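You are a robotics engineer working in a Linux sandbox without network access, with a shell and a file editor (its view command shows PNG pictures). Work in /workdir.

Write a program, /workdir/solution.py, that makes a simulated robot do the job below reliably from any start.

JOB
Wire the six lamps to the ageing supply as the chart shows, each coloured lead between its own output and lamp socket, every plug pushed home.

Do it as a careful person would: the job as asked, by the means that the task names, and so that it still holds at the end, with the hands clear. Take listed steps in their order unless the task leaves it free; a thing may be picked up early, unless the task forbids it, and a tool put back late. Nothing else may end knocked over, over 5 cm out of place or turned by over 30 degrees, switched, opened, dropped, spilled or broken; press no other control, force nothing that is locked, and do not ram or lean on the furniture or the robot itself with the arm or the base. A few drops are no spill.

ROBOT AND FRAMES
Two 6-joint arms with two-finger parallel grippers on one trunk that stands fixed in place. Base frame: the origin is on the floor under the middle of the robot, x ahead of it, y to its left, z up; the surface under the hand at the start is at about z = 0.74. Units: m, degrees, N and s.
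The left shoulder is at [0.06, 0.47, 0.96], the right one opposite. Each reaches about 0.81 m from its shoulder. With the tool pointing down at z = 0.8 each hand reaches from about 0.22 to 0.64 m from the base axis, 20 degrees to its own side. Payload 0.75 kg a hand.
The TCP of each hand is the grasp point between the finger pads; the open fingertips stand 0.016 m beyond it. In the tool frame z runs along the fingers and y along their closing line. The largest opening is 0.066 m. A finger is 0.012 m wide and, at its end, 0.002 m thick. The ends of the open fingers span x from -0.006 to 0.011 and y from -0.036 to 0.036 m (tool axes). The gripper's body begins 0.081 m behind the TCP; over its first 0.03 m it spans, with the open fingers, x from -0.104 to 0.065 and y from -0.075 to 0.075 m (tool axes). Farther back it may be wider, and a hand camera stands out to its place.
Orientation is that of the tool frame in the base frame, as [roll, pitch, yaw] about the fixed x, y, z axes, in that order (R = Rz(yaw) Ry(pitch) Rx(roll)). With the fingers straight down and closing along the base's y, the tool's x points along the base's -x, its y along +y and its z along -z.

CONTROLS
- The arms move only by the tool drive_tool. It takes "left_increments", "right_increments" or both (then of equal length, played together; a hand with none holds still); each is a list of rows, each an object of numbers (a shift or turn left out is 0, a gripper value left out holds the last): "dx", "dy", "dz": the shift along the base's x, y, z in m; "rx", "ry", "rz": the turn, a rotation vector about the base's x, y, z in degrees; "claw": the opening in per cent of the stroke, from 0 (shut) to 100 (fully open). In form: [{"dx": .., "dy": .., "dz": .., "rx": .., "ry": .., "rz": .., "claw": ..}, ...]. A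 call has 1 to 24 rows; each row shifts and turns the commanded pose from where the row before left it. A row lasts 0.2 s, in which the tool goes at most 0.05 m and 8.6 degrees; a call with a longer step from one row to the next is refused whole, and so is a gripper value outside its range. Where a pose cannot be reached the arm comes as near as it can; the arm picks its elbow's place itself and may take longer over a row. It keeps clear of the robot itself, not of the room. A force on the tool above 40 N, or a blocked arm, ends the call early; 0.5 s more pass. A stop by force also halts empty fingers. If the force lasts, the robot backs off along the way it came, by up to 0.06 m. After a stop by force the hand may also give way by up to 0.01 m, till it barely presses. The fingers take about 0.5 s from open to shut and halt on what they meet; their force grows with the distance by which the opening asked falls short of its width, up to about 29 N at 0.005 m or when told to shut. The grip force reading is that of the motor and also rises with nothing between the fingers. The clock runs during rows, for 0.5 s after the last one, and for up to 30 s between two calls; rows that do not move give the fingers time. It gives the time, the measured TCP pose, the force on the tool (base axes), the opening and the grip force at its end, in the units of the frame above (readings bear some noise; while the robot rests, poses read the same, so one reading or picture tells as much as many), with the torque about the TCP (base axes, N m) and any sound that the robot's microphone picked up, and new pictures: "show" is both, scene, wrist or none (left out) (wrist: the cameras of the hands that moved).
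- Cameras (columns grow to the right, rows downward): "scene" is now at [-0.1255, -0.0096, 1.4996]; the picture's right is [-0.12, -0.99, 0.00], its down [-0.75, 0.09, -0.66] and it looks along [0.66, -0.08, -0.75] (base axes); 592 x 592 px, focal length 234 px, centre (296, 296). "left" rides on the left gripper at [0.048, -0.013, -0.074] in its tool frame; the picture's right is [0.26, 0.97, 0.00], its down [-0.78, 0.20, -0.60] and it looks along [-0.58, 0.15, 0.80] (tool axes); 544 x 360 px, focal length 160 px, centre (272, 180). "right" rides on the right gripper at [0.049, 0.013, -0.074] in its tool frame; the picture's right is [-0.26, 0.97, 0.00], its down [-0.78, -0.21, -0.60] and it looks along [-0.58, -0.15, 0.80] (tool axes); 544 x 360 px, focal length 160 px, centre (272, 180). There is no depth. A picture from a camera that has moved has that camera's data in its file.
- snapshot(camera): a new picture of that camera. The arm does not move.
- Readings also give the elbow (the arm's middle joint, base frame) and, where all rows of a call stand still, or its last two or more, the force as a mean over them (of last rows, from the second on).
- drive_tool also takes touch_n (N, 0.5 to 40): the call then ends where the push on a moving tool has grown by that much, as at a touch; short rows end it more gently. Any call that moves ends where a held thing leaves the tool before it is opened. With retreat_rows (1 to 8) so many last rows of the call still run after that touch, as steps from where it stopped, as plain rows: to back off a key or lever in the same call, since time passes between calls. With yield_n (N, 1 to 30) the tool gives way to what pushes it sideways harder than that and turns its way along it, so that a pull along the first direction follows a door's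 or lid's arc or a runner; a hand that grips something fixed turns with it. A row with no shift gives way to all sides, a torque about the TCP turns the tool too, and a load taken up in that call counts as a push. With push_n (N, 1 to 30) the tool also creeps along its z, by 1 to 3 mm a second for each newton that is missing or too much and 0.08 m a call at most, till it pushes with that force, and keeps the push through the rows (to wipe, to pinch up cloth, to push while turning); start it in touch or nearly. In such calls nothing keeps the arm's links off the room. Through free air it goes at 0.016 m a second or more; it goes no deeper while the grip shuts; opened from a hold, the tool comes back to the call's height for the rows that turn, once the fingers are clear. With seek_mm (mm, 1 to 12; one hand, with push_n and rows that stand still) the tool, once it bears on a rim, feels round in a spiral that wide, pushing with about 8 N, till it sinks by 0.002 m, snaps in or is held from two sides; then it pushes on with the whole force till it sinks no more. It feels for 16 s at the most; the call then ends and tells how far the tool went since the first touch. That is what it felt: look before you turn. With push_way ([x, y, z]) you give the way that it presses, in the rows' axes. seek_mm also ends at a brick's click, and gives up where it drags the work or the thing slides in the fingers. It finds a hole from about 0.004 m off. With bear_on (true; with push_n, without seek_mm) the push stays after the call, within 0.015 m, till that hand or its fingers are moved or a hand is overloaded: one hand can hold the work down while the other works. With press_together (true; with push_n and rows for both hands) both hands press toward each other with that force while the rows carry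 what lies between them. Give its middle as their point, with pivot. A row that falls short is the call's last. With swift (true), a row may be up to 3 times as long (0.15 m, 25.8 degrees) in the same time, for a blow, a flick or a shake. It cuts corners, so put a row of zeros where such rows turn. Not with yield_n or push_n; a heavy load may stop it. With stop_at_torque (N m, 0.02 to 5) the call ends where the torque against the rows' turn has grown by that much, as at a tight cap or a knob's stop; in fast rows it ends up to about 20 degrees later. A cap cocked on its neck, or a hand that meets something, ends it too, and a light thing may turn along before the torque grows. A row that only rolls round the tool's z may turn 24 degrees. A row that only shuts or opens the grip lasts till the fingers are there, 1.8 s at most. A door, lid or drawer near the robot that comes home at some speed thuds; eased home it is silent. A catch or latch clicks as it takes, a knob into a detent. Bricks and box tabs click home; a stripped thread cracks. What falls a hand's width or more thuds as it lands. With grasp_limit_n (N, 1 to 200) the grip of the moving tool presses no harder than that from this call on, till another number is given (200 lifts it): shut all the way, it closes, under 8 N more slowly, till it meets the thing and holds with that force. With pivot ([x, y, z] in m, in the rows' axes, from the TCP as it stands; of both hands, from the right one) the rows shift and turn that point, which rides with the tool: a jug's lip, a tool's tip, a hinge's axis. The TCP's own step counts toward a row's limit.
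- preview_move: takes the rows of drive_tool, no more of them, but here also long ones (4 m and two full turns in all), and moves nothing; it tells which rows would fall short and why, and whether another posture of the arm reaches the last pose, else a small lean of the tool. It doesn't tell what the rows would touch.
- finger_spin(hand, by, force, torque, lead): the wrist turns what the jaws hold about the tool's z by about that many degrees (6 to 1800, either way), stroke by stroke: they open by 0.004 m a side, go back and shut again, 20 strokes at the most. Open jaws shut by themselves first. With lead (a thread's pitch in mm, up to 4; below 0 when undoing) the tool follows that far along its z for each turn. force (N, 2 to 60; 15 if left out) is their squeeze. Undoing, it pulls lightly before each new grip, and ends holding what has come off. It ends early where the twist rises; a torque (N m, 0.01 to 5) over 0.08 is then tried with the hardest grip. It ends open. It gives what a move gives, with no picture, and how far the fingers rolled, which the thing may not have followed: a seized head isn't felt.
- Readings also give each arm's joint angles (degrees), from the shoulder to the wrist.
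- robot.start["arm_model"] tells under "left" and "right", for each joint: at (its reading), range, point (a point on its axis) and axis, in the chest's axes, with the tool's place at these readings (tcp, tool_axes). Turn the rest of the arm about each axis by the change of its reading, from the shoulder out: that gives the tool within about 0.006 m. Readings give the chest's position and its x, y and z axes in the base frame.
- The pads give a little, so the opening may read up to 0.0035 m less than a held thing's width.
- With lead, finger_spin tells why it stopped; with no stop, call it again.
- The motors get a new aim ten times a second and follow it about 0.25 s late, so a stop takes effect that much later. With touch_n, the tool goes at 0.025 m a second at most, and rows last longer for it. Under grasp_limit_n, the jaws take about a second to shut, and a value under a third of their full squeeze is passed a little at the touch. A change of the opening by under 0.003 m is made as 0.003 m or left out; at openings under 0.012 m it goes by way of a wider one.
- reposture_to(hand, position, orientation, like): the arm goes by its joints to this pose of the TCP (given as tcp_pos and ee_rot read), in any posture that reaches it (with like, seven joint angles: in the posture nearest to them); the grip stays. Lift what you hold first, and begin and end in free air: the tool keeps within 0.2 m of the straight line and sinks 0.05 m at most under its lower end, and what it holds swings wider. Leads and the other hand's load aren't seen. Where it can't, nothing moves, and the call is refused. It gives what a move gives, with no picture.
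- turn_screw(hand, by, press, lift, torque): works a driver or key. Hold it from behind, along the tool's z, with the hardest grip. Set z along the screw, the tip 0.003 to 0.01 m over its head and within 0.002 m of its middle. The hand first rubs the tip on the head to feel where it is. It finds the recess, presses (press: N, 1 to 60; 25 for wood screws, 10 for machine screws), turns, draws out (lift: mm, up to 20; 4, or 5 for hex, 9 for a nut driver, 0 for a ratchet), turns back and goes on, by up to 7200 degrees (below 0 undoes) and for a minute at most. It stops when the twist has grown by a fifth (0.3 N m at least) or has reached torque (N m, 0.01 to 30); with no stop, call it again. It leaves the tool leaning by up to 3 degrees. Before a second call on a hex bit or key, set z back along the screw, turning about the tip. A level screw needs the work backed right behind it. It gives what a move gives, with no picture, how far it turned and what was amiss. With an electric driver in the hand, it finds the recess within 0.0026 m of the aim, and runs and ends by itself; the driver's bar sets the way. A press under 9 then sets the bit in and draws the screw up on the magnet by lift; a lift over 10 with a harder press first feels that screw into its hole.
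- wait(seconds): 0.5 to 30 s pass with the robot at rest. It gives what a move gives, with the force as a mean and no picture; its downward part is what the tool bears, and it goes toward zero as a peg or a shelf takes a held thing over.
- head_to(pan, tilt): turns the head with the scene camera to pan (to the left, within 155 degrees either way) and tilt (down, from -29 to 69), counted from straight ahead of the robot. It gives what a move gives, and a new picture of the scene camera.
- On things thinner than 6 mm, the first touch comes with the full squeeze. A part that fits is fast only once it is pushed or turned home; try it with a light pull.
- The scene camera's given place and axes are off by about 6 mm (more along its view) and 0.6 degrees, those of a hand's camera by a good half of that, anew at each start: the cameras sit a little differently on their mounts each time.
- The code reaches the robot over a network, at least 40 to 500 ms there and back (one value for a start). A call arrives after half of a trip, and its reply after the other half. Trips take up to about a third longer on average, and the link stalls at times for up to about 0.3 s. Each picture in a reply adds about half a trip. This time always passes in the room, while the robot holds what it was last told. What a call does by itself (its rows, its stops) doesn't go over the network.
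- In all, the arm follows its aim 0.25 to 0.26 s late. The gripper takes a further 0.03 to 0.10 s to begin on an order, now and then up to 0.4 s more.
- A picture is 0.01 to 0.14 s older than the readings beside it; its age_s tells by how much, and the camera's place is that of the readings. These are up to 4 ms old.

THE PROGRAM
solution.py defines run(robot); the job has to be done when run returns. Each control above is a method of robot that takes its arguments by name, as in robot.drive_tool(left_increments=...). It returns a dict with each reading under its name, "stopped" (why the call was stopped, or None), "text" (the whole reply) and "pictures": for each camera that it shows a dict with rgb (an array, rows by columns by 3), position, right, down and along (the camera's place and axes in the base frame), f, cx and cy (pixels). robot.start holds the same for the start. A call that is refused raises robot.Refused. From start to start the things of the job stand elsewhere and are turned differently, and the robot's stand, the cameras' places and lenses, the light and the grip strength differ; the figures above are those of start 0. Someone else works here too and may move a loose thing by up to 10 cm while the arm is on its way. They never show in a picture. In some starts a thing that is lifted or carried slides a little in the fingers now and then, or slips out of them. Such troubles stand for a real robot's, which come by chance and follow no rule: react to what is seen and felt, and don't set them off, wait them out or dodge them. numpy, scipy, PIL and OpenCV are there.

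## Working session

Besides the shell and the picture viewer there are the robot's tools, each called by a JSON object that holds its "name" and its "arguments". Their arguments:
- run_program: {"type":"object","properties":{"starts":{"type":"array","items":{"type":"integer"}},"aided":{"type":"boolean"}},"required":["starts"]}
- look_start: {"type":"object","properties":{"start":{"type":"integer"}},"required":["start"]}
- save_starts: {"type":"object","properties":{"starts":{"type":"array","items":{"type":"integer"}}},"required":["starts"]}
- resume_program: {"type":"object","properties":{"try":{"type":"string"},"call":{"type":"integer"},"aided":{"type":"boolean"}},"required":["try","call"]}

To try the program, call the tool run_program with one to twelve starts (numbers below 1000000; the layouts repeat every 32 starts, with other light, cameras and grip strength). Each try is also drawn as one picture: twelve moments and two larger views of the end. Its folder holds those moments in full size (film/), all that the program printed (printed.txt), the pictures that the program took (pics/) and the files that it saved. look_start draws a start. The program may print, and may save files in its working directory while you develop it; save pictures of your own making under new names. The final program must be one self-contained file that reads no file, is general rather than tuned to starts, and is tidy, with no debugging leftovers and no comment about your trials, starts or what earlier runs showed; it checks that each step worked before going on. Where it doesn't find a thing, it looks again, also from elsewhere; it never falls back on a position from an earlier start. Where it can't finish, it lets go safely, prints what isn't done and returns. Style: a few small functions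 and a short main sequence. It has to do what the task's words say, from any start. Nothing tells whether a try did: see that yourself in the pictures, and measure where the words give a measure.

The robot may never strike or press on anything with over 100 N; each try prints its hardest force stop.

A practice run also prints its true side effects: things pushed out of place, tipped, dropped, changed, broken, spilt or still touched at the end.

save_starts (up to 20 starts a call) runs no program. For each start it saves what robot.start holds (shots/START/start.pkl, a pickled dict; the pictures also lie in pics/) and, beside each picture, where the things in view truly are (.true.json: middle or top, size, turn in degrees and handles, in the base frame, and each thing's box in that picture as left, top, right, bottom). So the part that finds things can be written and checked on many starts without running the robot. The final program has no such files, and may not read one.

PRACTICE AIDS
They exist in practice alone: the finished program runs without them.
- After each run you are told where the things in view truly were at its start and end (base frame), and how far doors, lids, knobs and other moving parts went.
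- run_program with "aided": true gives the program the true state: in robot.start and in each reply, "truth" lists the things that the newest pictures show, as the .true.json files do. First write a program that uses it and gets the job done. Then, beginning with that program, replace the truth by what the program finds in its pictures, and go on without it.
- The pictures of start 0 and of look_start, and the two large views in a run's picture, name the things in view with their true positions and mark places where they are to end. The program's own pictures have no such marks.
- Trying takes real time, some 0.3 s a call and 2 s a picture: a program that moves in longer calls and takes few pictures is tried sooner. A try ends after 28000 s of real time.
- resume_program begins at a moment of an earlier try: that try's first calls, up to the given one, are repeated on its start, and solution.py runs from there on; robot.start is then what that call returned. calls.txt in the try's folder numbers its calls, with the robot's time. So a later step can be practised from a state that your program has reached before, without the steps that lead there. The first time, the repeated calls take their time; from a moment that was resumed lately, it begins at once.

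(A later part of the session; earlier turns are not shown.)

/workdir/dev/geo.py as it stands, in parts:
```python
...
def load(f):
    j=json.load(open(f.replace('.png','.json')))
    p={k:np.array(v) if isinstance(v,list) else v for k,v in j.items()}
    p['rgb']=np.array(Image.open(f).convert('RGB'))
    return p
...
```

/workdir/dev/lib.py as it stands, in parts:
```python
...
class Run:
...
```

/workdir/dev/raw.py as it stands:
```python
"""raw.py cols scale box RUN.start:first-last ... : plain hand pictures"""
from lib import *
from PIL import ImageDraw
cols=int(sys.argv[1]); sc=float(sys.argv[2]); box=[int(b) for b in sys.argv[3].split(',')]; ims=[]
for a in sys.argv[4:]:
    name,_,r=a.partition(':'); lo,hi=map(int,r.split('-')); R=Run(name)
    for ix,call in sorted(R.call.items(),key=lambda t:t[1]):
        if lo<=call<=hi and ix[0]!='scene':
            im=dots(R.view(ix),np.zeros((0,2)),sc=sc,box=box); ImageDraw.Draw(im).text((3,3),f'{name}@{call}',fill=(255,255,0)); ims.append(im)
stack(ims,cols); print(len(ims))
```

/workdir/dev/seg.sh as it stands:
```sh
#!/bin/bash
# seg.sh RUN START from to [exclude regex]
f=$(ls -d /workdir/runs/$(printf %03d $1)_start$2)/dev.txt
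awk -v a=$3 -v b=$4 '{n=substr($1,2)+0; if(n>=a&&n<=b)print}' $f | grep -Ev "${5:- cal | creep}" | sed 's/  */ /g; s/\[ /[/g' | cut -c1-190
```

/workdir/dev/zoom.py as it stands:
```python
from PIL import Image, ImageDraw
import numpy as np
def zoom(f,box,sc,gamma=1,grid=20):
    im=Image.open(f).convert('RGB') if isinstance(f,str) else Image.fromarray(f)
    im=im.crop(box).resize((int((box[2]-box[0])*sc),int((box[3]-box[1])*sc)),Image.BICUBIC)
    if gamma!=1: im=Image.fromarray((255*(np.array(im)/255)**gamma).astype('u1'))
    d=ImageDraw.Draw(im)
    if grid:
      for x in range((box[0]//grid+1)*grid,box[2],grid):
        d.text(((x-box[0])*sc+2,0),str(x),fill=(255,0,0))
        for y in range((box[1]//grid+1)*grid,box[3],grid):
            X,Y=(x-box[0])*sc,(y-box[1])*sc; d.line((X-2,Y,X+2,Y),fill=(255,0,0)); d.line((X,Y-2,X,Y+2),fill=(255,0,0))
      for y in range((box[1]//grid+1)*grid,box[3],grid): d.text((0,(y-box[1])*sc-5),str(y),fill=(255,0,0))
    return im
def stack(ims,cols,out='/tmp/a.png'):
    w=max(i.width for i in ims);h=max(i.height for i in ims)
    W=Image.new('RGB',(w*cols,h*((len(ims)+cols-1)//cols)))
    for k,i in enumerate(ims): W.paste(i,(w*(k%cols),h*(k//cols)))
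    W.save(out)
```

```bash
cd /workdir && sh dev/seg.sh 27 138 640 720 " cal | creep|cover|sight" | cut -c1-130; cd dev; python3 - <<'E'
from lib import *
R=Run('27.138'); TS=pickle.load(open('truest.pkl','rb')); last=None
for i in (675,695,1317): print(R.log[i][2]['stopped'], R.log[i][2]['text'][:900]); print(R.log[i][1])
for i,(n,kw,r) in enumerate(R.log):
    T=[np.round((np.array(t['centre'])-TS[138%32])*1000).astype(int).tolist()+[t['tilt']] for t in r.get('truth') or [] if t['name']=='blue plug' and abs(t['centre'][1]+0.025)<0.01 and t['centre'][0]>0.472 and t['centre'][2]>0.77]
    if T and T!=last: print(i,T,end=' '); last=T
E
python3 raw.py 3 1.3 100,20,450,340 27.138:655-661 27.138:679-681 27.138:1300-1303 27.138:1446-1449
```

```text
[640] found blue 0.87[-164 320 75] 0.48[-146 203 -157] 0.43[-58 240 -172] 0.42[-190 183 45]
[640] ===== blue 4 2 0
[640] pick left (0, 27, 0) True [-164.6 320.6 6.5 0. 0. 75. ]
[645] high False
[650] sunk [-0.2 0.11 -1.36] [-3.8 3.9 5. ]
[651] closed [-0.2 0.11 -1.36] 0.012 [-6.8 6.1 4.8]
[653] held [-0.6 -0.4 -0.6 -0. 1.1 -1.3] 0.69 at [-164.8 298.8 60.1 -0.7 0.8 80. ]
[655] held [0. -0.1 -0.9 0. -0.1 -0.8] 0.92 at [-79.8 -23. 50.9 -9.4 0.1 0.7]
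[659] held [-0.2 -0.3 -0.7 -0.3 -0.3 -1.1] 0.92 at [-31.4 -26.1 40.9 -10.9 -0.1 -0.6]
[666] push 0 [-9.2 -25.7 39.9 -11. -0.1 -0.7] [-12.2 16.7 3.3] 
[667] push 0 [-9.1 -25.9 39.8 -10.9 0.1 -0.5] [-14. 17.9 2.6] 
[668] push 3 [-7.8 -26. 39.9 -10.6 0.3 -1.1] [-10.3 8.3 1.6] 
[669] push 3 [-7.3 -26.3 39.9 -10.6 0.2 -1.2] [-15.4 16.9 2.5] 
[670] push 6 [-5. -26.5 39.8 -10.4 0.3 -0.8] [-22.3 20. 4.5] 
[671] push 6 [-4.6 -26.6 39.8 -10.3 0.3 -0.9] [-23.3 21.3 5.4] 
[672] push 9 [-3.6 -27. 39.7 -10.7 -0. -0.6] [-5.7 -8.6 0.8] 
[673] push 12 [-2.4 -27. 39.6 -10.4 -0.2 -1.4] [-23.5 11.1 3.5] 
[674] push 12 [-2.1 -26.9 39.6 -10.3 -0.3 -1.4] [-27.4 18.8 3. ] 
[675] pushed 12 [-1.8 -25.7 40. -10. -0.3 -1.6] [-6.6 11.8 0.9] snap
[680] seated 4 [-1.7 0.1 -0.1 -2.4 0.2 1.8] 0.94
[680] EVENT reseat
[687] sunk [-0.1 -0.53 -0.08] [1.3 2.2 4. ]
[688] closed [-0.1 -0.53 -0.08] 0.012 [2.7 5. 3.9]
[689] push 0 [-1.4 -24. 39.5 0.6 -0.2 0.5] [-11.5 -13.8 7.1] 
[690] push 3 [-1.3 -23.9 39.3 0.4 -0.3 0.4] [-15.3 -12.6 8.2] 
[691] push 6 [-0.8 -23.8 39.1 0.5 -0.5 0.4] [-7.2 4.5 6.8] 
[692] push 9 [-0.5 -23.9 39. 0.1 -0.6 0.9] [-21.4 -12.1 7.7] 
[693] push 12 [-0.2 -23.7 38.9 0. -0.7 1. ] [-20.7 -3.9 5.7] 
[694] push 15 [0.2 -23.7 38.8 -0. -0.8 1. ] [-23.7 -4.4 5.7] 
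[695] pushed 15 [-0.6 -23.9 39. -0.3 -0.9 1. ] [-3.8 -4.1 1.7] 
[699] seated 4 [-2.3 -0.1 0. -3. 0.3 0. ] 0.95
[699] EVENT reseat
[706] sunk [-0.5 0.05 -0.13] [-0.2 -0.9 4.3]
[707] closed [-0.5 0.05 -0.13] 0.012 [-1.5 -4.1 3.7]
[708] push 0 [-2. -24.4 39.7 0.8 -0.7 -0.1] [-12.9 -15. 6.9] 
[709] push 3 [-1.9 -24.3 39.6 0.6 -1. 0. ] [-3. 3.1 7. ] 
[710] push 6 [-1.7 -24.1 39.5 0.5 -1.1 0.3] [-8.3 0.9 7. ] 
[711] push 9 [-1.7 -24. 39.4 0.5 -1.1 0.3] [-14. -1.9 5.1] 
[712] push 12 [-1.2 -24.1 39.2 0.4 -1.2 0.5] [-19. -4.3 5.5] 
[713] push 15 [-0.7 -24. 39. 0.3 -1.4 0.7] [-22.6 -3.9 5.9] 
[714] pushed 15 [-1.6 -24.2 39.2 0. -1.6 0.7] [-4.2 -4.2 2.2] 
[717] seated 4 [-2.1 -0. -0.1 -1.2 0.2 -0.8] 0.96
[719] found yellow 1.02[-171 211 135] 0.63[-30 446 -172] 0.54[-14 225 45] 0.54[-54 431 -157]
[719] ===== yellow 2 9 0
[719] pick left (-15, 21, 0) True [-171.2 211.2 6.5 0. 0. 135. ]
stopped in row 4 (left hand): the arm was blocked; the commanded pose is now the measured one clock: 1004.8
left_tcp_pos: [0.4736, -0.0199, 0.7941]
left_ee_rot: [-172.4, 27.4, -178.1]
left_contact_force: [-6.6, 11.8, 0.9]
left_wrist_torque: [-0.21, -0.05, -0.02]
left_grip_width: 0.0117
left_finger_force: 32.6
left_joint angles: [55.4, 57.3, 0.0, 52.6, -23.8, 50.5, 67.5]
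left_elbow: [0.2221, 0.236, 1.072]
right_tcp_pos: [0.3393, -0.5026, 1.0123]
right_ee_rot: [178.8, 1.6, -179.7]
right_contact_force: [-0.6, 0.6, -0.1]
right_wrist_torque: [0.01, -0.01, 0.01]
right_grip_width: 0.0246
right_finger_force: 0.0
right_joint angles: [-7.6, -14.8, 0.0, 115.0, 1.4, 78.4, -8.3]
right_elbow: [0.0411, -0.4671, 1.265]
left joints allow a turn about the tool's z of: [240.0, -100.0]
chest position: [0.0001, -0.0001, 0.96]
chest axes: [[1.0, 0.0, 0.0], [0.0, 1.0, 0.0], [0.0, 0.0, 1.0]]
head pan, tilt: [0.0, 50.1]
heard: snap
stops so far: 1
stopped in row 4 (left hand): the arm was blocked; the co
{'left_increments': [{'dx': 0.0032678034185605054, 'dy': 0.002974626234961312, 'dz': 0.0005602123182668062, 'rx': 0.05330307399475648, 'ry': -0.16067649121404193, 'rz': 0.2889867198437185}, {'dx': 0.0032678034185605054, 'dy': 0.002974626234961312, 'dz': 0.0005602123182668062, 'rx': 0.05330307399475648, 'ry': -0.16067649121404193, 'rz': 0.2889867198437185}, {'dx': 0.0032678034185605054, 'dy': 0.002974626234961312, 'dz': 0.0005602123182668062, 'rx': 0.05330307399475648, 'ry': -0.16067649121404193, 'rz': 0.2889867198437185}, {'dx': 0.0032678034185605054, 'dy': 0.002974626234961312, 'dz': 0.0005602123182668062, 'rx': 0.05330307399475648, 'ry': -0.16067649121404193, 'rz': 0.2889867198437185}]}
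stopped in row 4 (right hand): the arm was blocked; the commanded pose is now the measured one clock: 1036.9
left_tcp_pos: [0.3384, 0.4839, 1.022]
left_ee_rot: [-179.8, -0.8, 179.6]
left_contact_force: [2.1, -0.3, 2.0]
left_wrist_torque: [0.01, 0.28, 0.01]
left_grip_width: 0.0237
left_finger_force: 0.1
left_joint angles: [-3.0, -14.1, 0.0, 112.5, 0.2, 82.4, -3.5]
left_elbow: [0.045, 0.4689, 1.2649]
right_tcp_pos: [0.4709, -0.0293, 0.7888]
right_ee_rot: [179.7, 26.5, -179.8]
right_contact_force: [-3.8, -4.1, 1.7]
right_wrist_torque: [0.18, -0.13, 0.03]
right_grip_width: 0.0117
right_finger_force: 33.1
right_joint angles: [53.8, 52.2, 0.0, 63.2, -27.1, 51.2, 68.2]
right_elbow: [0.2221, -0.2491, 1.0971]
right joints allow a turn about the tool's z of: [100.0, -240.0]
chest position: [-0.0001, -0.0002, 0.96]
chest axes: [[1.0, 0.0, 0.0001], [0.0, 1.0, 0.0001], [-0.0001, -0.0001, 1.0]]
head pan, tilt: [0.0, 50.1]
stops so far: 2
stopped in row 4 (right hand): the arm was blocked; the c
{'right_increments': [{'dx': 0.0027341212884259003, 'dy': -0.0025956654429663967, 'dz': 0.0005850823450730402, 'rx': -0.05049136923457123, 'ry': -0.15755273686255097, 'rz': -0.2317582780471131}, {'dx': 0.0027341212884259003, 'dy': -0.0025956654429663967, 'dz': 0.0005850823450730402, 'rx': -0.05049136923457123, 'ry': -0.15755273686255097, 'rz': -0.2317582780471131}, {'dx': 0.0027341212884259003, 'dy': -0.0025956654429663967, 'dz': 0.0005850823450730402, 'rx': -0.05049136923457123, 'ry': -0.15755273686255097, 'rz': -0.2317582780471131}, {'dx': 0.0027341212884259003, 'dy': -0.0025956654429663967, 'dz': 0.0005850823450730402, 'rx': -0.05049136923457123, 'ry': -0.15755273686255097, 'rz': -0.2317582780471131}]}
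stopped in row 4 (right hand): the arm was blocked; the commanded pose is now the measured one clock: 1836.9
left_tcp_pos: [0.3371, 0.4898, 1.0139]
left_ee_rot: [176.7, -2.6, 178.0]
left_contact_force: [0.2, 0.6, -0.3]
left_wrist_torque: [-0.01, 0.01, 0.01]
left_grip_width: 0.0237
left_finger_force: 0.1
left_joint angles: [-1.6, -13.0, 0.0, 113.1, -3.5, 82.4, -3.2]
left_elbow: [0.0509, 0.4698, 1.2661]
right_tcp_pos: [0.47, -0.0299, 0.7886]
right_ee_rot: [179.6, 26.4, -179.8]
right_contact_force: [-4.1, -3.7, 1.2]
right_wrist_torque: [0.2, -0.1, -0.01]
right_grip_width: 0.0117
right_finger_force: 32.8
right_joint angles: [53.8, 52.1, 0.0, 63.6, -27.0, 50.9, 68.2]
right_elbow: [0.222, -0.2499, 1.097]
right joints allow a turn about the tool's z of: [100.0, -240.0]
chest position: [-0.0, -0.0001, 0.9598]
chest axes: [[1.0, 0.0, 0.0001], [0.0, 1.0, 0.0], [-0.0001, 0.0, 1.0]]
head pan, tilt: [0.0, 50.1]
stops so far: 13, the hardest at 40 N
stopped in row 4 (right hand): the arm was bl
{'right_increments': [{'dx': 0.0027713710537105585, 'dy': -0.0025746405837674124, 'dz': 0.0005835568286920167, 'rx': -0.04913467965366376, 'ry': -0.1574987131359974, 'rz': -0.23149499029556106}, {'dx': 0.0027713710537105585, 'dy': -0.0025746405837674124, 'dz': 0.0005835568286920167, 'rx': -0.04913467965366376, 'ry': -0.1574987131359974, 'rz': -0.23149499029556106}, {'dx': 0.0027713710537105585, 'dy': -0.0025746405837674124, 'dz': 0.0005835568286920167, 'rx': -0.04913467965366376, 'ry': -0.1574987131359974, 'rz': -0.23149499029556106}, {'dx': 0.0027713710537105585, 'dy': -0.0025746405837674124, 'dz': 0.0005835568286920167, 'rx': -0.04913467965366376, 'ry': -0.1574987131359974, 'rz': -0.23149499029556106}]}
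668 [[-17, -25, 40, 90]] 670 [[-15, -25, 40, 90]] 671 [[-14, -25, 40, 90]] 672 [[-13, -25, 40, 90]] 673 [[-12, -25, 40, 90]] 676 [[-12, -25, 41, 88]] 677 [[-13, -25, 41, 86]] 688 [[-13, -25, 41, 87]] 691 [[-12, -25, 41, 88]] 694 [[-11, -25, 40, 88]] 695 [[-12, -25, 40, 88]] 696 [[-12, -25, 41, 87]] 708 [[-12, -25, 41, 88]] 709 [[-12, -25, 40, 88]] 710 [[-12, -25, 40, 89]] 713 [[-11, -25, 40, 89]] 714 [[-12, -25, 40, 89]] 715 [[-12, -25, 41, 88]] 785 [[-12, -24, 41, 87]] 786 [[-13, -24, 41, 86]] 909 [[-17, -25, 40, 89]] 910 [[-16, -25, 40, 89]] 911 [[-14, -25, 40, 89]] 913 [[-14, -25, 40, 90]] 914 [[-12, -25, 40, 90]] 931 [[-17, -24, 40, 90]] 932 [[-16, -24, 40, 90]] 934 [[-14, -25, 40, 90]] 936 [[-12, -25, 40, 90]] 953 [[-17, -25, 40, 89]] 955 [[-16, -25, 40, 89]] 956 [[-14, -25, 40, 90]] 958 [[-13, -25, 40, 90]] 959 [[-12, -25, 40, 90]] 1019 [[-14, -25, 40, 90]] 1021 [[-12, -25, 40, 90]] 1040 [[-16, -25, 40, 89]] 1041 [[-15, -25, 40, 89]] 1043 [[-14, -25, 40, 89]] 1044 [[-13, -25, 40, 90]] 1045 [[-12, -25, 40, 90]] 1062 [[-17, -25, 40, 89]] 1063 [[-16, -25, 40, 89]] 1065 [[-15, -25, 40, 89]] 1066 [[-14, -25, 40, 89]] 1068 [[-13, -25, 40, 89]] 1069 [[-12, -25, 40, 90]] 1070 [[-11, -25, 40, 90]] 1071 [[-12, -25, 40, 90]] 1086 [[-17, -25, 40, 91]] 1087 [[-16, -25, 40, 91]] 1089 [[-15, -25, 40, 91]] 1090 [[-14, -25, 40, 91]] 1092 [[-13, -25, 40, 91]] 1093 [[-12, -25, 40, 91]] 1158 [[-17, -25, 40, 91]] 1159 [[-16, -25, 40, 91]] 1160 [[-15, -25, 40, 92]] 1161 [[-15, -25, 39, 92]] 1162 [[-13, -25, 39, 92]] 1163 [[-12, -25, 39, 92]] 1188 [[-17, -25, 40, 89]] 1190 [[-15, -25, 40, 89]] 1192 [[-13, -25, 40, 89]] 1194 [[-11, -25, 40, 89]] 1196 [[-11, -25, 40, 88]] 1198 [[-12, -25, 41, 88]] 1199 [[-12, -25, 41, 86]] 1310 [[-12, -25, 41, 87]] 1316 [[-11, -25, 41, 87]] 1317 [[-12, -25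, 41, 88]] 1318 [[-12, -25, 41, 86]] 1329 [[-12, -25, 41, 87]] 1334 [[-11, -25, 41, 88]] 1336 [[-12, -25, 41, 88]] 1337 [[-12, -25, 41, 87]] 1398 [[-11, -25, 41, 87]] 1399 [[-11, -25, 41, 88]] 1400 [[-12, -25, 41, 88]] 1401 [[-12, -25, 41, 87]] 1417 [[-11, -25, 41, 87]] 1418 [[-11, -25, 41, 88]] 1419 [[-12, -25, 40, 88]] 1420 [[-12, -25, 41, 87]] 7
```

View /tmp/a.png

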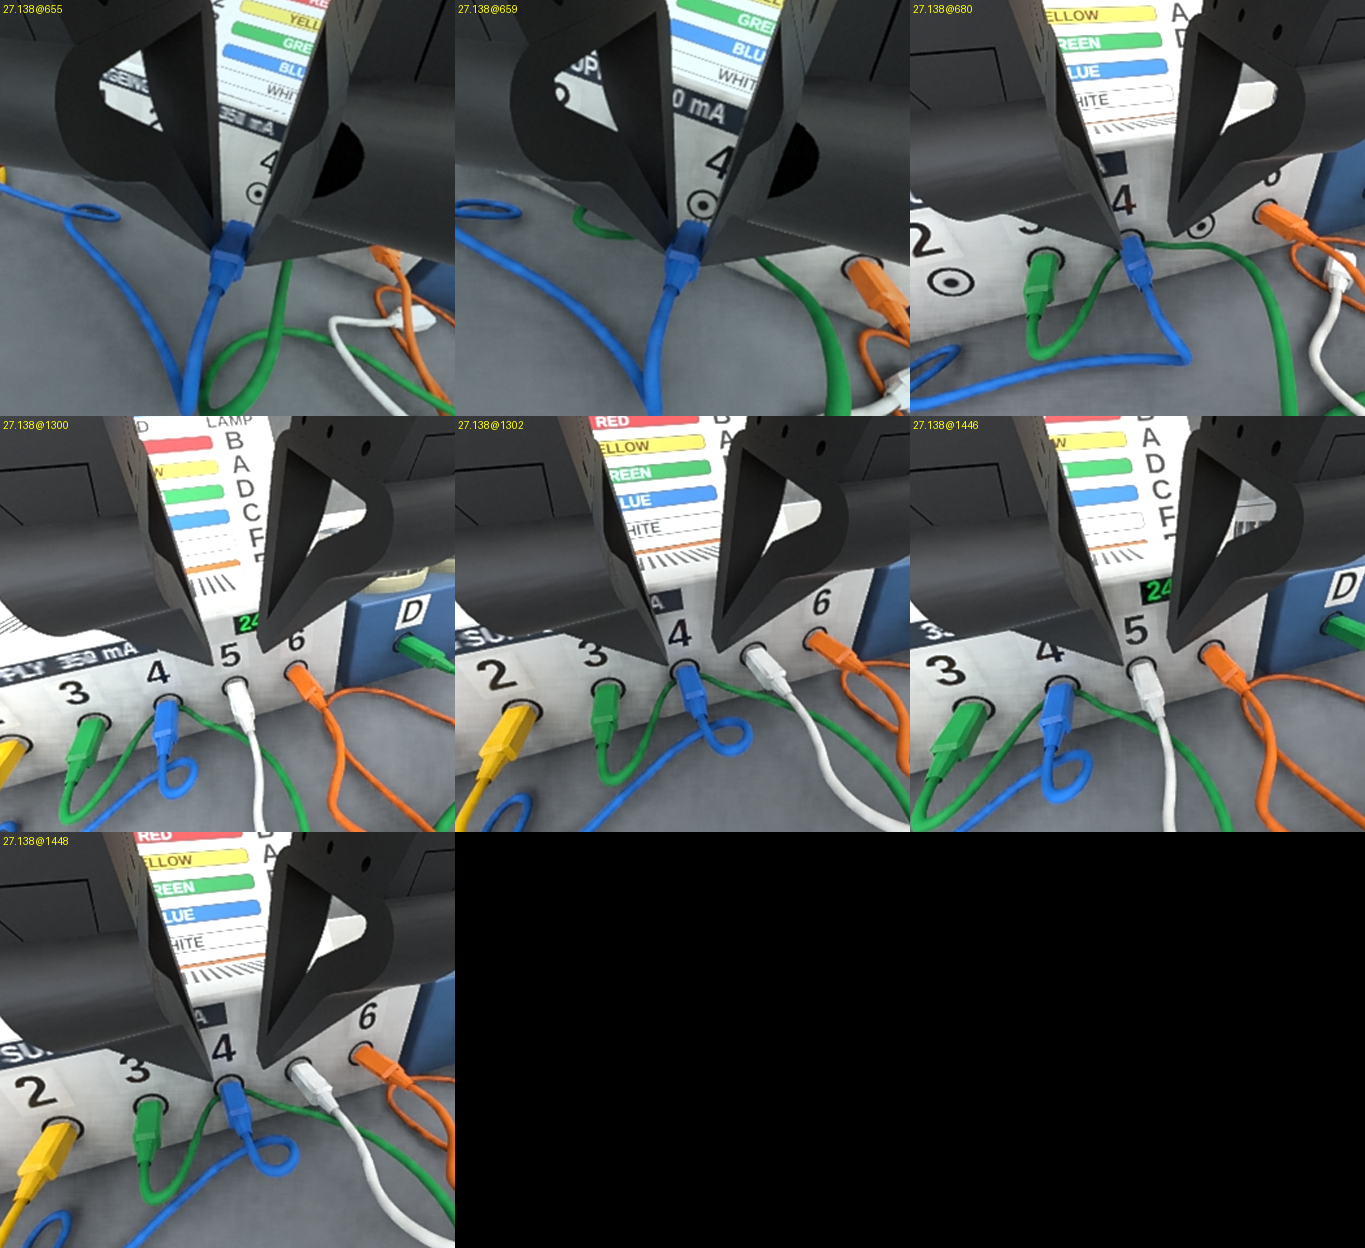

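```bash
cd /workdir && wc -l src/*.py && cat src/10_geom.py src/20_view.py
```

```text
   88 src/10_geom.py
  192 src/20_view.py
  122 src/25_plug.py
   65 src/27_chart.py
  313 src/30_arm.py
   95 src/40_cell.py
  196 src/50_see.py
   77 src/60_grip.py
  211 src/70_handle.py
  143 src/80_tug.py
  157 src/90_job.py
 1659 total
"""Wire six lamps to the ageing supply.

All places are in the station's frame: the origin lies on the bench under the middle of the
supply's front, x points into the supply, y to the left and z up. Lengths are in metres.
"""
import contextlib
import functools
import itertools

import cv2
import numpy as np
from scipy.ndimage import gaussian_filter1d
from scipy.optimize import linear_sum_assignment
from scipy.spatial.transform import Rotation

MM = 0.001
BENCH_Z = 0.74
OPENING = 24 * MM
CABLE_Z = 2.5 * MM
SOCKET_Z = 40 * MM
SOCKET_Y = dict(zip("123456ABCDEF", MM * np.array(
    [125, 75, 25, -25, -75, -125, 414.4, 320.2, 226.1, -226.1, -320.2, -414.4])))


class Trouble(Exception):
    """A step did not work; the caller may look again and retry."""


# ---------------------------------------------------------------- geometry

def rotation(vector):
    return cv2.Rodrigues(np.array(vector, float))[0]


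def rotvec(matrix):
    return Rotation.from_matrix(matrix).as_rotvec()


def frame(place=(0, 0, 0), turn=np.eye(3)):
    pose = np.eye(4)
    pose[:3, :3], pose[:3, 3] = turn, place
    return pose


def turned(axis, degrees):
    return frame(turn=rotation(np.eye(3)["xyz".index(axis)] * np.radians(degrees)))


def apply(pose, points):
    return np.asarray(points) @ pose[:3, :3].T + pose[:3, 3]


def nudged(pose, step):
    """The pose shifted by step[:3] and turned about its own origin by step[3:]."""
    return frame(pose[:3, 3] + step[:3], rotation(step[3:]) @ pose[:3, :3])


def gap(pose, goal):
    """The step that nudges pose onto goal."""
    return np.r_[goal[:3, 3] - pose[:3, 3], rotvec(goal[:3, :3] @ pose[:3, :3].T)]


def shifted(pose, x=0.0, y=0.0, z=0.0):
    return frame((x, y, z)) @ pose


def slopes(function, size):
    """Numerical derivative at zero, with the argument's index last."""
    base = function(np.zeros(size))
    return np.stack([(function(step) - base) / 1e-5 for step in 1e-5 * np.eye(size)], -1)


def spread(shift, turn, about=np.eye(4)):
    """Covariance of a pose from its deviations in mm and degrees along the axes of about."""
    carry = np.kron(np.eye(2), about[:3, :3])
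    carry[:3, 3:] = np.cross(about[:3, 3], about[:3, :3].T).T
    return carry @ np.diag(np.r_[np.ones(3) * shift * MM, np.radians(np.ones(3) * turn)] ** 2) @ carry.T


def unit(vectors):
    return vectors / (np.linalg.norm(vectors, axis=-1, keepdims=True) + 1e-12)


def tool_pose(place, heading=0.0, tilt=0.0, lean=0.0):
    """Fingers down, tilted towards the heading and leant about it."""
    return (frame(place) @ turned("z", heading) @ turned("x", lean) @ turned("y", -tilt)
            @ frame(turn=np.diag([-1.0, 1.0, -1.0])))


# ---------------------------------------------------------------- pictures

class View:
    """A picture and the pose of its camera."""

    def __init__(self, picture, pose=None):
        self.rgb = picture["rgb"].astype(np.float32)
        self.focal = picture["f"]
        self.centre = np.array([picture["cx"], picture["cy"]])
        axes = np.array([picture["right"], picture["down"], picture["along"]]).T
        self.stated = frame(picture["position"], Rotation.from_matrix(axes).as_matrix())
        self.pose = self.stated if pose is None else pose
        self.hidden = np.zeros(self.rgb.shape[:2], np.float32)

    def project(self, points, pose=None):
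        pose = self.pose if pose is None else pose
        local = (points - pose[:3, 3]) @ pose[:3, :3]
        return self.centre + self.focal * local[..., :2] / np.maximum(local[..., 2:], 0.005)

    def clear(self, pixels):
        """Which pixels lie in the picture and beside the fingers."""
        return sample(self.hidden, pixels[None], outside=1)[0] < 0.01


def sample(image, pixels, outside=0, how=cv2.INTER_LINEAR):
    maps = np.clip(pixels - 0.5, -100, 2000).astype(np.float32)
    return cv2.remap(image, maps[..., 0], maps[..., 1], how, borderValue=(outside,) * 3)


def edge_normals(view, points, outward):
    """Pixels of edge points and the edges' normals there; outward is (tangent, side)."""
    pixels = view.project(points)
    tangent = unit(view.project(points + 1e-4 * outward[0]) - pixels)
    normal = tangent[:, ::-1] * [-1, 1]
    side = view.project(points + 1e-4 * outward[1]) - pixels
    return pixels, normal * np.sign((normal * side).sum(1))[:, None]


def find_edges(image, pixels, normals, reach, kind="rise"):
    """Search along the normals for a "rise" in brightness, for any "change", or for a dark "line".

    Returns the pixels found and the strength there, 0 where there is no peak."""
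    steps = np.arange(-reach - 3, reach + 3.01, 0.25)
    path = pixels[:, None] + normals[:, None] * steps[:, None]
    beside = normals[:, None, ::-1] * [-0.8, 0.8]
    profile = sum(sample(image, path + k * beside, how=cv2.INTER_CUBIC) for k in (-1, 0, 1)) / 3
    if kind == "line":
        response = 24 * gaussian_filter1d(profile, 3.5, axis=1, order=2)
    else:
        response = 4 * gaussian_filter1d(profile, 2.5, axis=1, order=1)
    if kind == "change":
        response = np.abs(response)
    left, mid, right = response[:, 11:-13], response[:, 12:-12], response[:, 13:-11]
    steps = steps[12:-12]
    peaks = np.where((mid > left) & (mid >= right), mid, 0)
    best = (peaks * np.exp(-0.5 * (steps / reach) ** 2)).argmax(1)
    at = np.arange(len(pixels)), best
    bend = np.minimum(left[at] - 2 * mid[at] + right[at], -1e-6)
    offset = steps[best] + 0.125 * np.clip((left[at] - right[at]) / bend, -1, 1)
    return pixels + normals * offset[:, None], peaks[at]


def robust_step(misses, slope, offset, covariance, scale, noise=0.5):
    """Least squares on pixel misses with outliers damped and a prior centred on -offset."""
    prior = np.linalg.inv(covariance)
    step = np.zeros(len(prior))
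    for _ in range(8):
        weight = 1 / (1 + ((misses + slope @ step) / scale) ** 2) ** 2 / noise ** 2
        information = slope.T @ (slope * weight[:, None]) + prior
        step = -np.linalg.solve(information, slope.T @ (weight * misses) + prior @ offset)
    return step, np.linalg.inv(information)


# ---------------------------------------------------------------- the station's front

def front_edges():
    """Edge points on the front: place, way towards the brighter side, and whether on a ring."""
    rows = []

    def line(a, b, bright, count, x=0.0):
        for t in (np.arange(count) + 0.5) / count:
            rows.append((x, *(np.array(a) * (1 - t) + np.array(b) * t), 0, *bright, 0))

    def label(y0, y1, z0, z1, inward, count):
        line((y0 + 3, z0), (y1 - 3, z0), (0, inward), count, -0.4)
        line((y0 + 3, z1), (y1 - 3, z1), (0, -inward), count, -0.4)
        line((y0, z0 + 3), (y0, z1 - 3), (inward, 0), 4, -0.4)
        line((y1, z0 + 3), (y1, z1 - 3), (-inward, 0), 4, -0.4)

    for name, y in SOCKET_Y.items():
        for angle in np.arange(20) * np.pi / 10:
            c, s = np.cos(angle), np.sin(angle)
            rows.append((0, y / MM + 9.3 * c, SOCKET_Z / MM + 9.3 * s, 0, c, s, 1))
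        if name.isalpha():
            label(y / MM - 13.35, y / MM + 13.35, 55.75, 82.45, 1, 4)
    label(-29.5, 139.6, 84.85, 97.5, -1, 24)
    label(-129.45, -80.6, 84.5, 97.7, -1, 6)
    line((-158, 3), (158, 3), (0, 1), 40)
    for side in (1, -1):
        line((185 * side, 1.9), (456 * side, 1.9), (0, -1), 32)
        line((461.2 * side, 10), (461.2 * side, 82), (side, 0), 8)
    rows = np.array(rows)
    return rows[:, :3] * MM, rows[:, 3:6], rows[:, 6] > 0


FRONT_POINTS, FRONT_SIDES, FRONT_RINGS = front_edges()


def fit_front(view, covariance, centre, reaches, use=True):
    """Refine view.pose on the front's edges. Returns its covariance, and for each
    edge point whether it should show and whether it was found."""
    tangents = np.cross(FRONT_SIDES, [1, 0, 0])
    for reach in reaches:
        pixels, normals = edge_normals(view, FRONT_POINTS, (tangents, FRONT_SIDES))
        steps, rises = find_edges(view.rgb[..., 0].copy(), pixels, normals, reach)
        lines, depths = find_edges(view.rgb[..., 2].copy(), pixels, normals, reach, "line")
        found = np.where(FRONT_RINGS[:, None], lines, steps)
        shows = use & view.clear(pixels + 2 * normals) & view.clear(pixels - 2 * normals)
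        seen = shows & (np.where(FRONT_RINGS, depths, rises) > 5)

        def misses(step):
            return ((view.project(FRONT_POINTS, nudged(view.pose, step)) - found) * normals).sum(1)

        step, left = robust_step(misses(np.zeros(6))[seen], slopes(misses, 6)[seen],
                                 gap(centre, view.pose), covariance, reach / 3, noise=1.0)
        view.pose = nudged(view.pose, step)
    return left, shows, seen & (np.abs(misses(np.zeros(6))) < 0.7)


def find_rings(view):
    """Pixels of the socket rings, and whether each lies on a blue rack."""
    y, z = np.meshgrid(np.arange(-0.54, 0.54, MM), np.arange(-0.03, 0.11, MM))
    pixels = view.project(np.stack([0 * y, y, z], -1))
    front = sample(view.rgb, pixels, how=cv2.INTER_CUBIC)
    r = np.hypot(*np.mgrid[-13:14, -13:14]).astype(np.float32)
    score = np.max([cv2.matchTemplate(
        front[..., 2], -np.maximum(np.exp(-(r - size) ** 2 / 4), 1.3 * np.exp(-r ** 2 / 11.5)),
        cv2.TM_CCOEFF_NORMED) for size in (8.3, 9.3, 10.4)], 0)
    peaks = tuple(np.argwhere((score > 0.55) & (score == cv2.dilate(score, np.ones((21, 21))))).T + 13)
    colour = cv2.blur(front, (21, 21))[peaks]
    return pixels[peaks], colour[:, 2] > 1.35 * colour[:, 0]


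def match_rings(view, covariance):
    """Set view.pose roughly by the pairing of rings with sockets that explains most of them."""
    rings, blue = find_rings(view)
    sockets = np.array([(0, y, SOCKET_Z) for y in SOCKET_Y.values()])
    pixels = view.project(sockets)
    slope = slopes(lambda step: view.project(sockets, nudged(view.pose, step)), 6)
    prior = np.linalg.inv(covariance)
    pairs = [(i, k) for i in range(len(rings)) for k in range(12)
             if blue[i] == (k > 5) and np.linalg.norm(rings[i] - pixels[k]) < 80]
    best = (0, np.zeros(6))
    for chosen in itertools.combinations(pairs, 2):
        if chosen[0][0] == chosen[1][0] or chosen[0][1] == chosen[1][1]:
            continue
        for within in (12, 6, 4):
            a = np.vstack([slope[k] for _, k in chosen])
            b = np.concatenate([rings[i] - pixels[k] for i, k in chosen])
            step = np.linalg.solve(a.T @ a + prior, a.T @ b)
            moved = pixels + slope @ step
            chosen = [(i, k) for i, k in pairs if np.linalg.norm(rings[i] - moved[k]) < within] or chosen
        best = max(best, (len(chosen) - 0.1 * step @ prior @ step, step), key=lambda b: b[0])
    view.pose = nudged(view.pose, best[1])


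def locate_station(view):
    """The station's pose in the base frame; sets the scene view's pose in its frame."""
    red, _, blue = np.moveaxis(cv2.GaussianBlur(view.rgb, (0, 0), 0.8), -1, 0)
    blueness = np.clip((blue - red) / (blue + red + 10) * 5 - 0.5, 0, 1)
    rack = np.linspace(0.19, 0.45, 12)
    probes = [(0, side * y, z, weight) for side in (1, -1) for y, z, weight in
              [(y, 0.01, 1) for y in rack] + [(y, -0.012, -1) for y in rack] +
              [(y, z, w) for y, w in ((0.155, -1), (0.19, 1), (0.45, 1), (0.475, -1)) for z in (0.02, 0.04, 0.06)]]
    probes = np.array(probes)
    x, y = (a.ravel() for a in np.meshgrid(np.arange(0.4, 0.72, 0.005), np.arange(-0.25, 0.25, 0.005)))
    places = np.c_[x, y, 0 * x + BENCH_Z]
    options = []
    for yaw in np.arange(-12, 12.1, 1.0):
        points = places[:, None] + apply(turned("z", yaw), probes[:, :3])
        score = sample(blueness, view.project(points, view.stated)) @ probes[:, 3]
        options.append((score.max() - 0.05 * abs(yaw), tuple(places[score.argmax()]), yaw))
    score, place, yaw = max(options)
    if score < 15:
        raise Trouble("the lamp racks were not found")
    station = frame(place) @ turned("z", yaw)
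    view.pose = np.linalg.inv(station) @ view.stated
    fit_front(view, spread((15, 15, 5), (0.6, 0.6, 1.5)), view.pose,
              (2, 2, 1.5, 1.5, 1), ~FRONT_RINGS)
    return station
```

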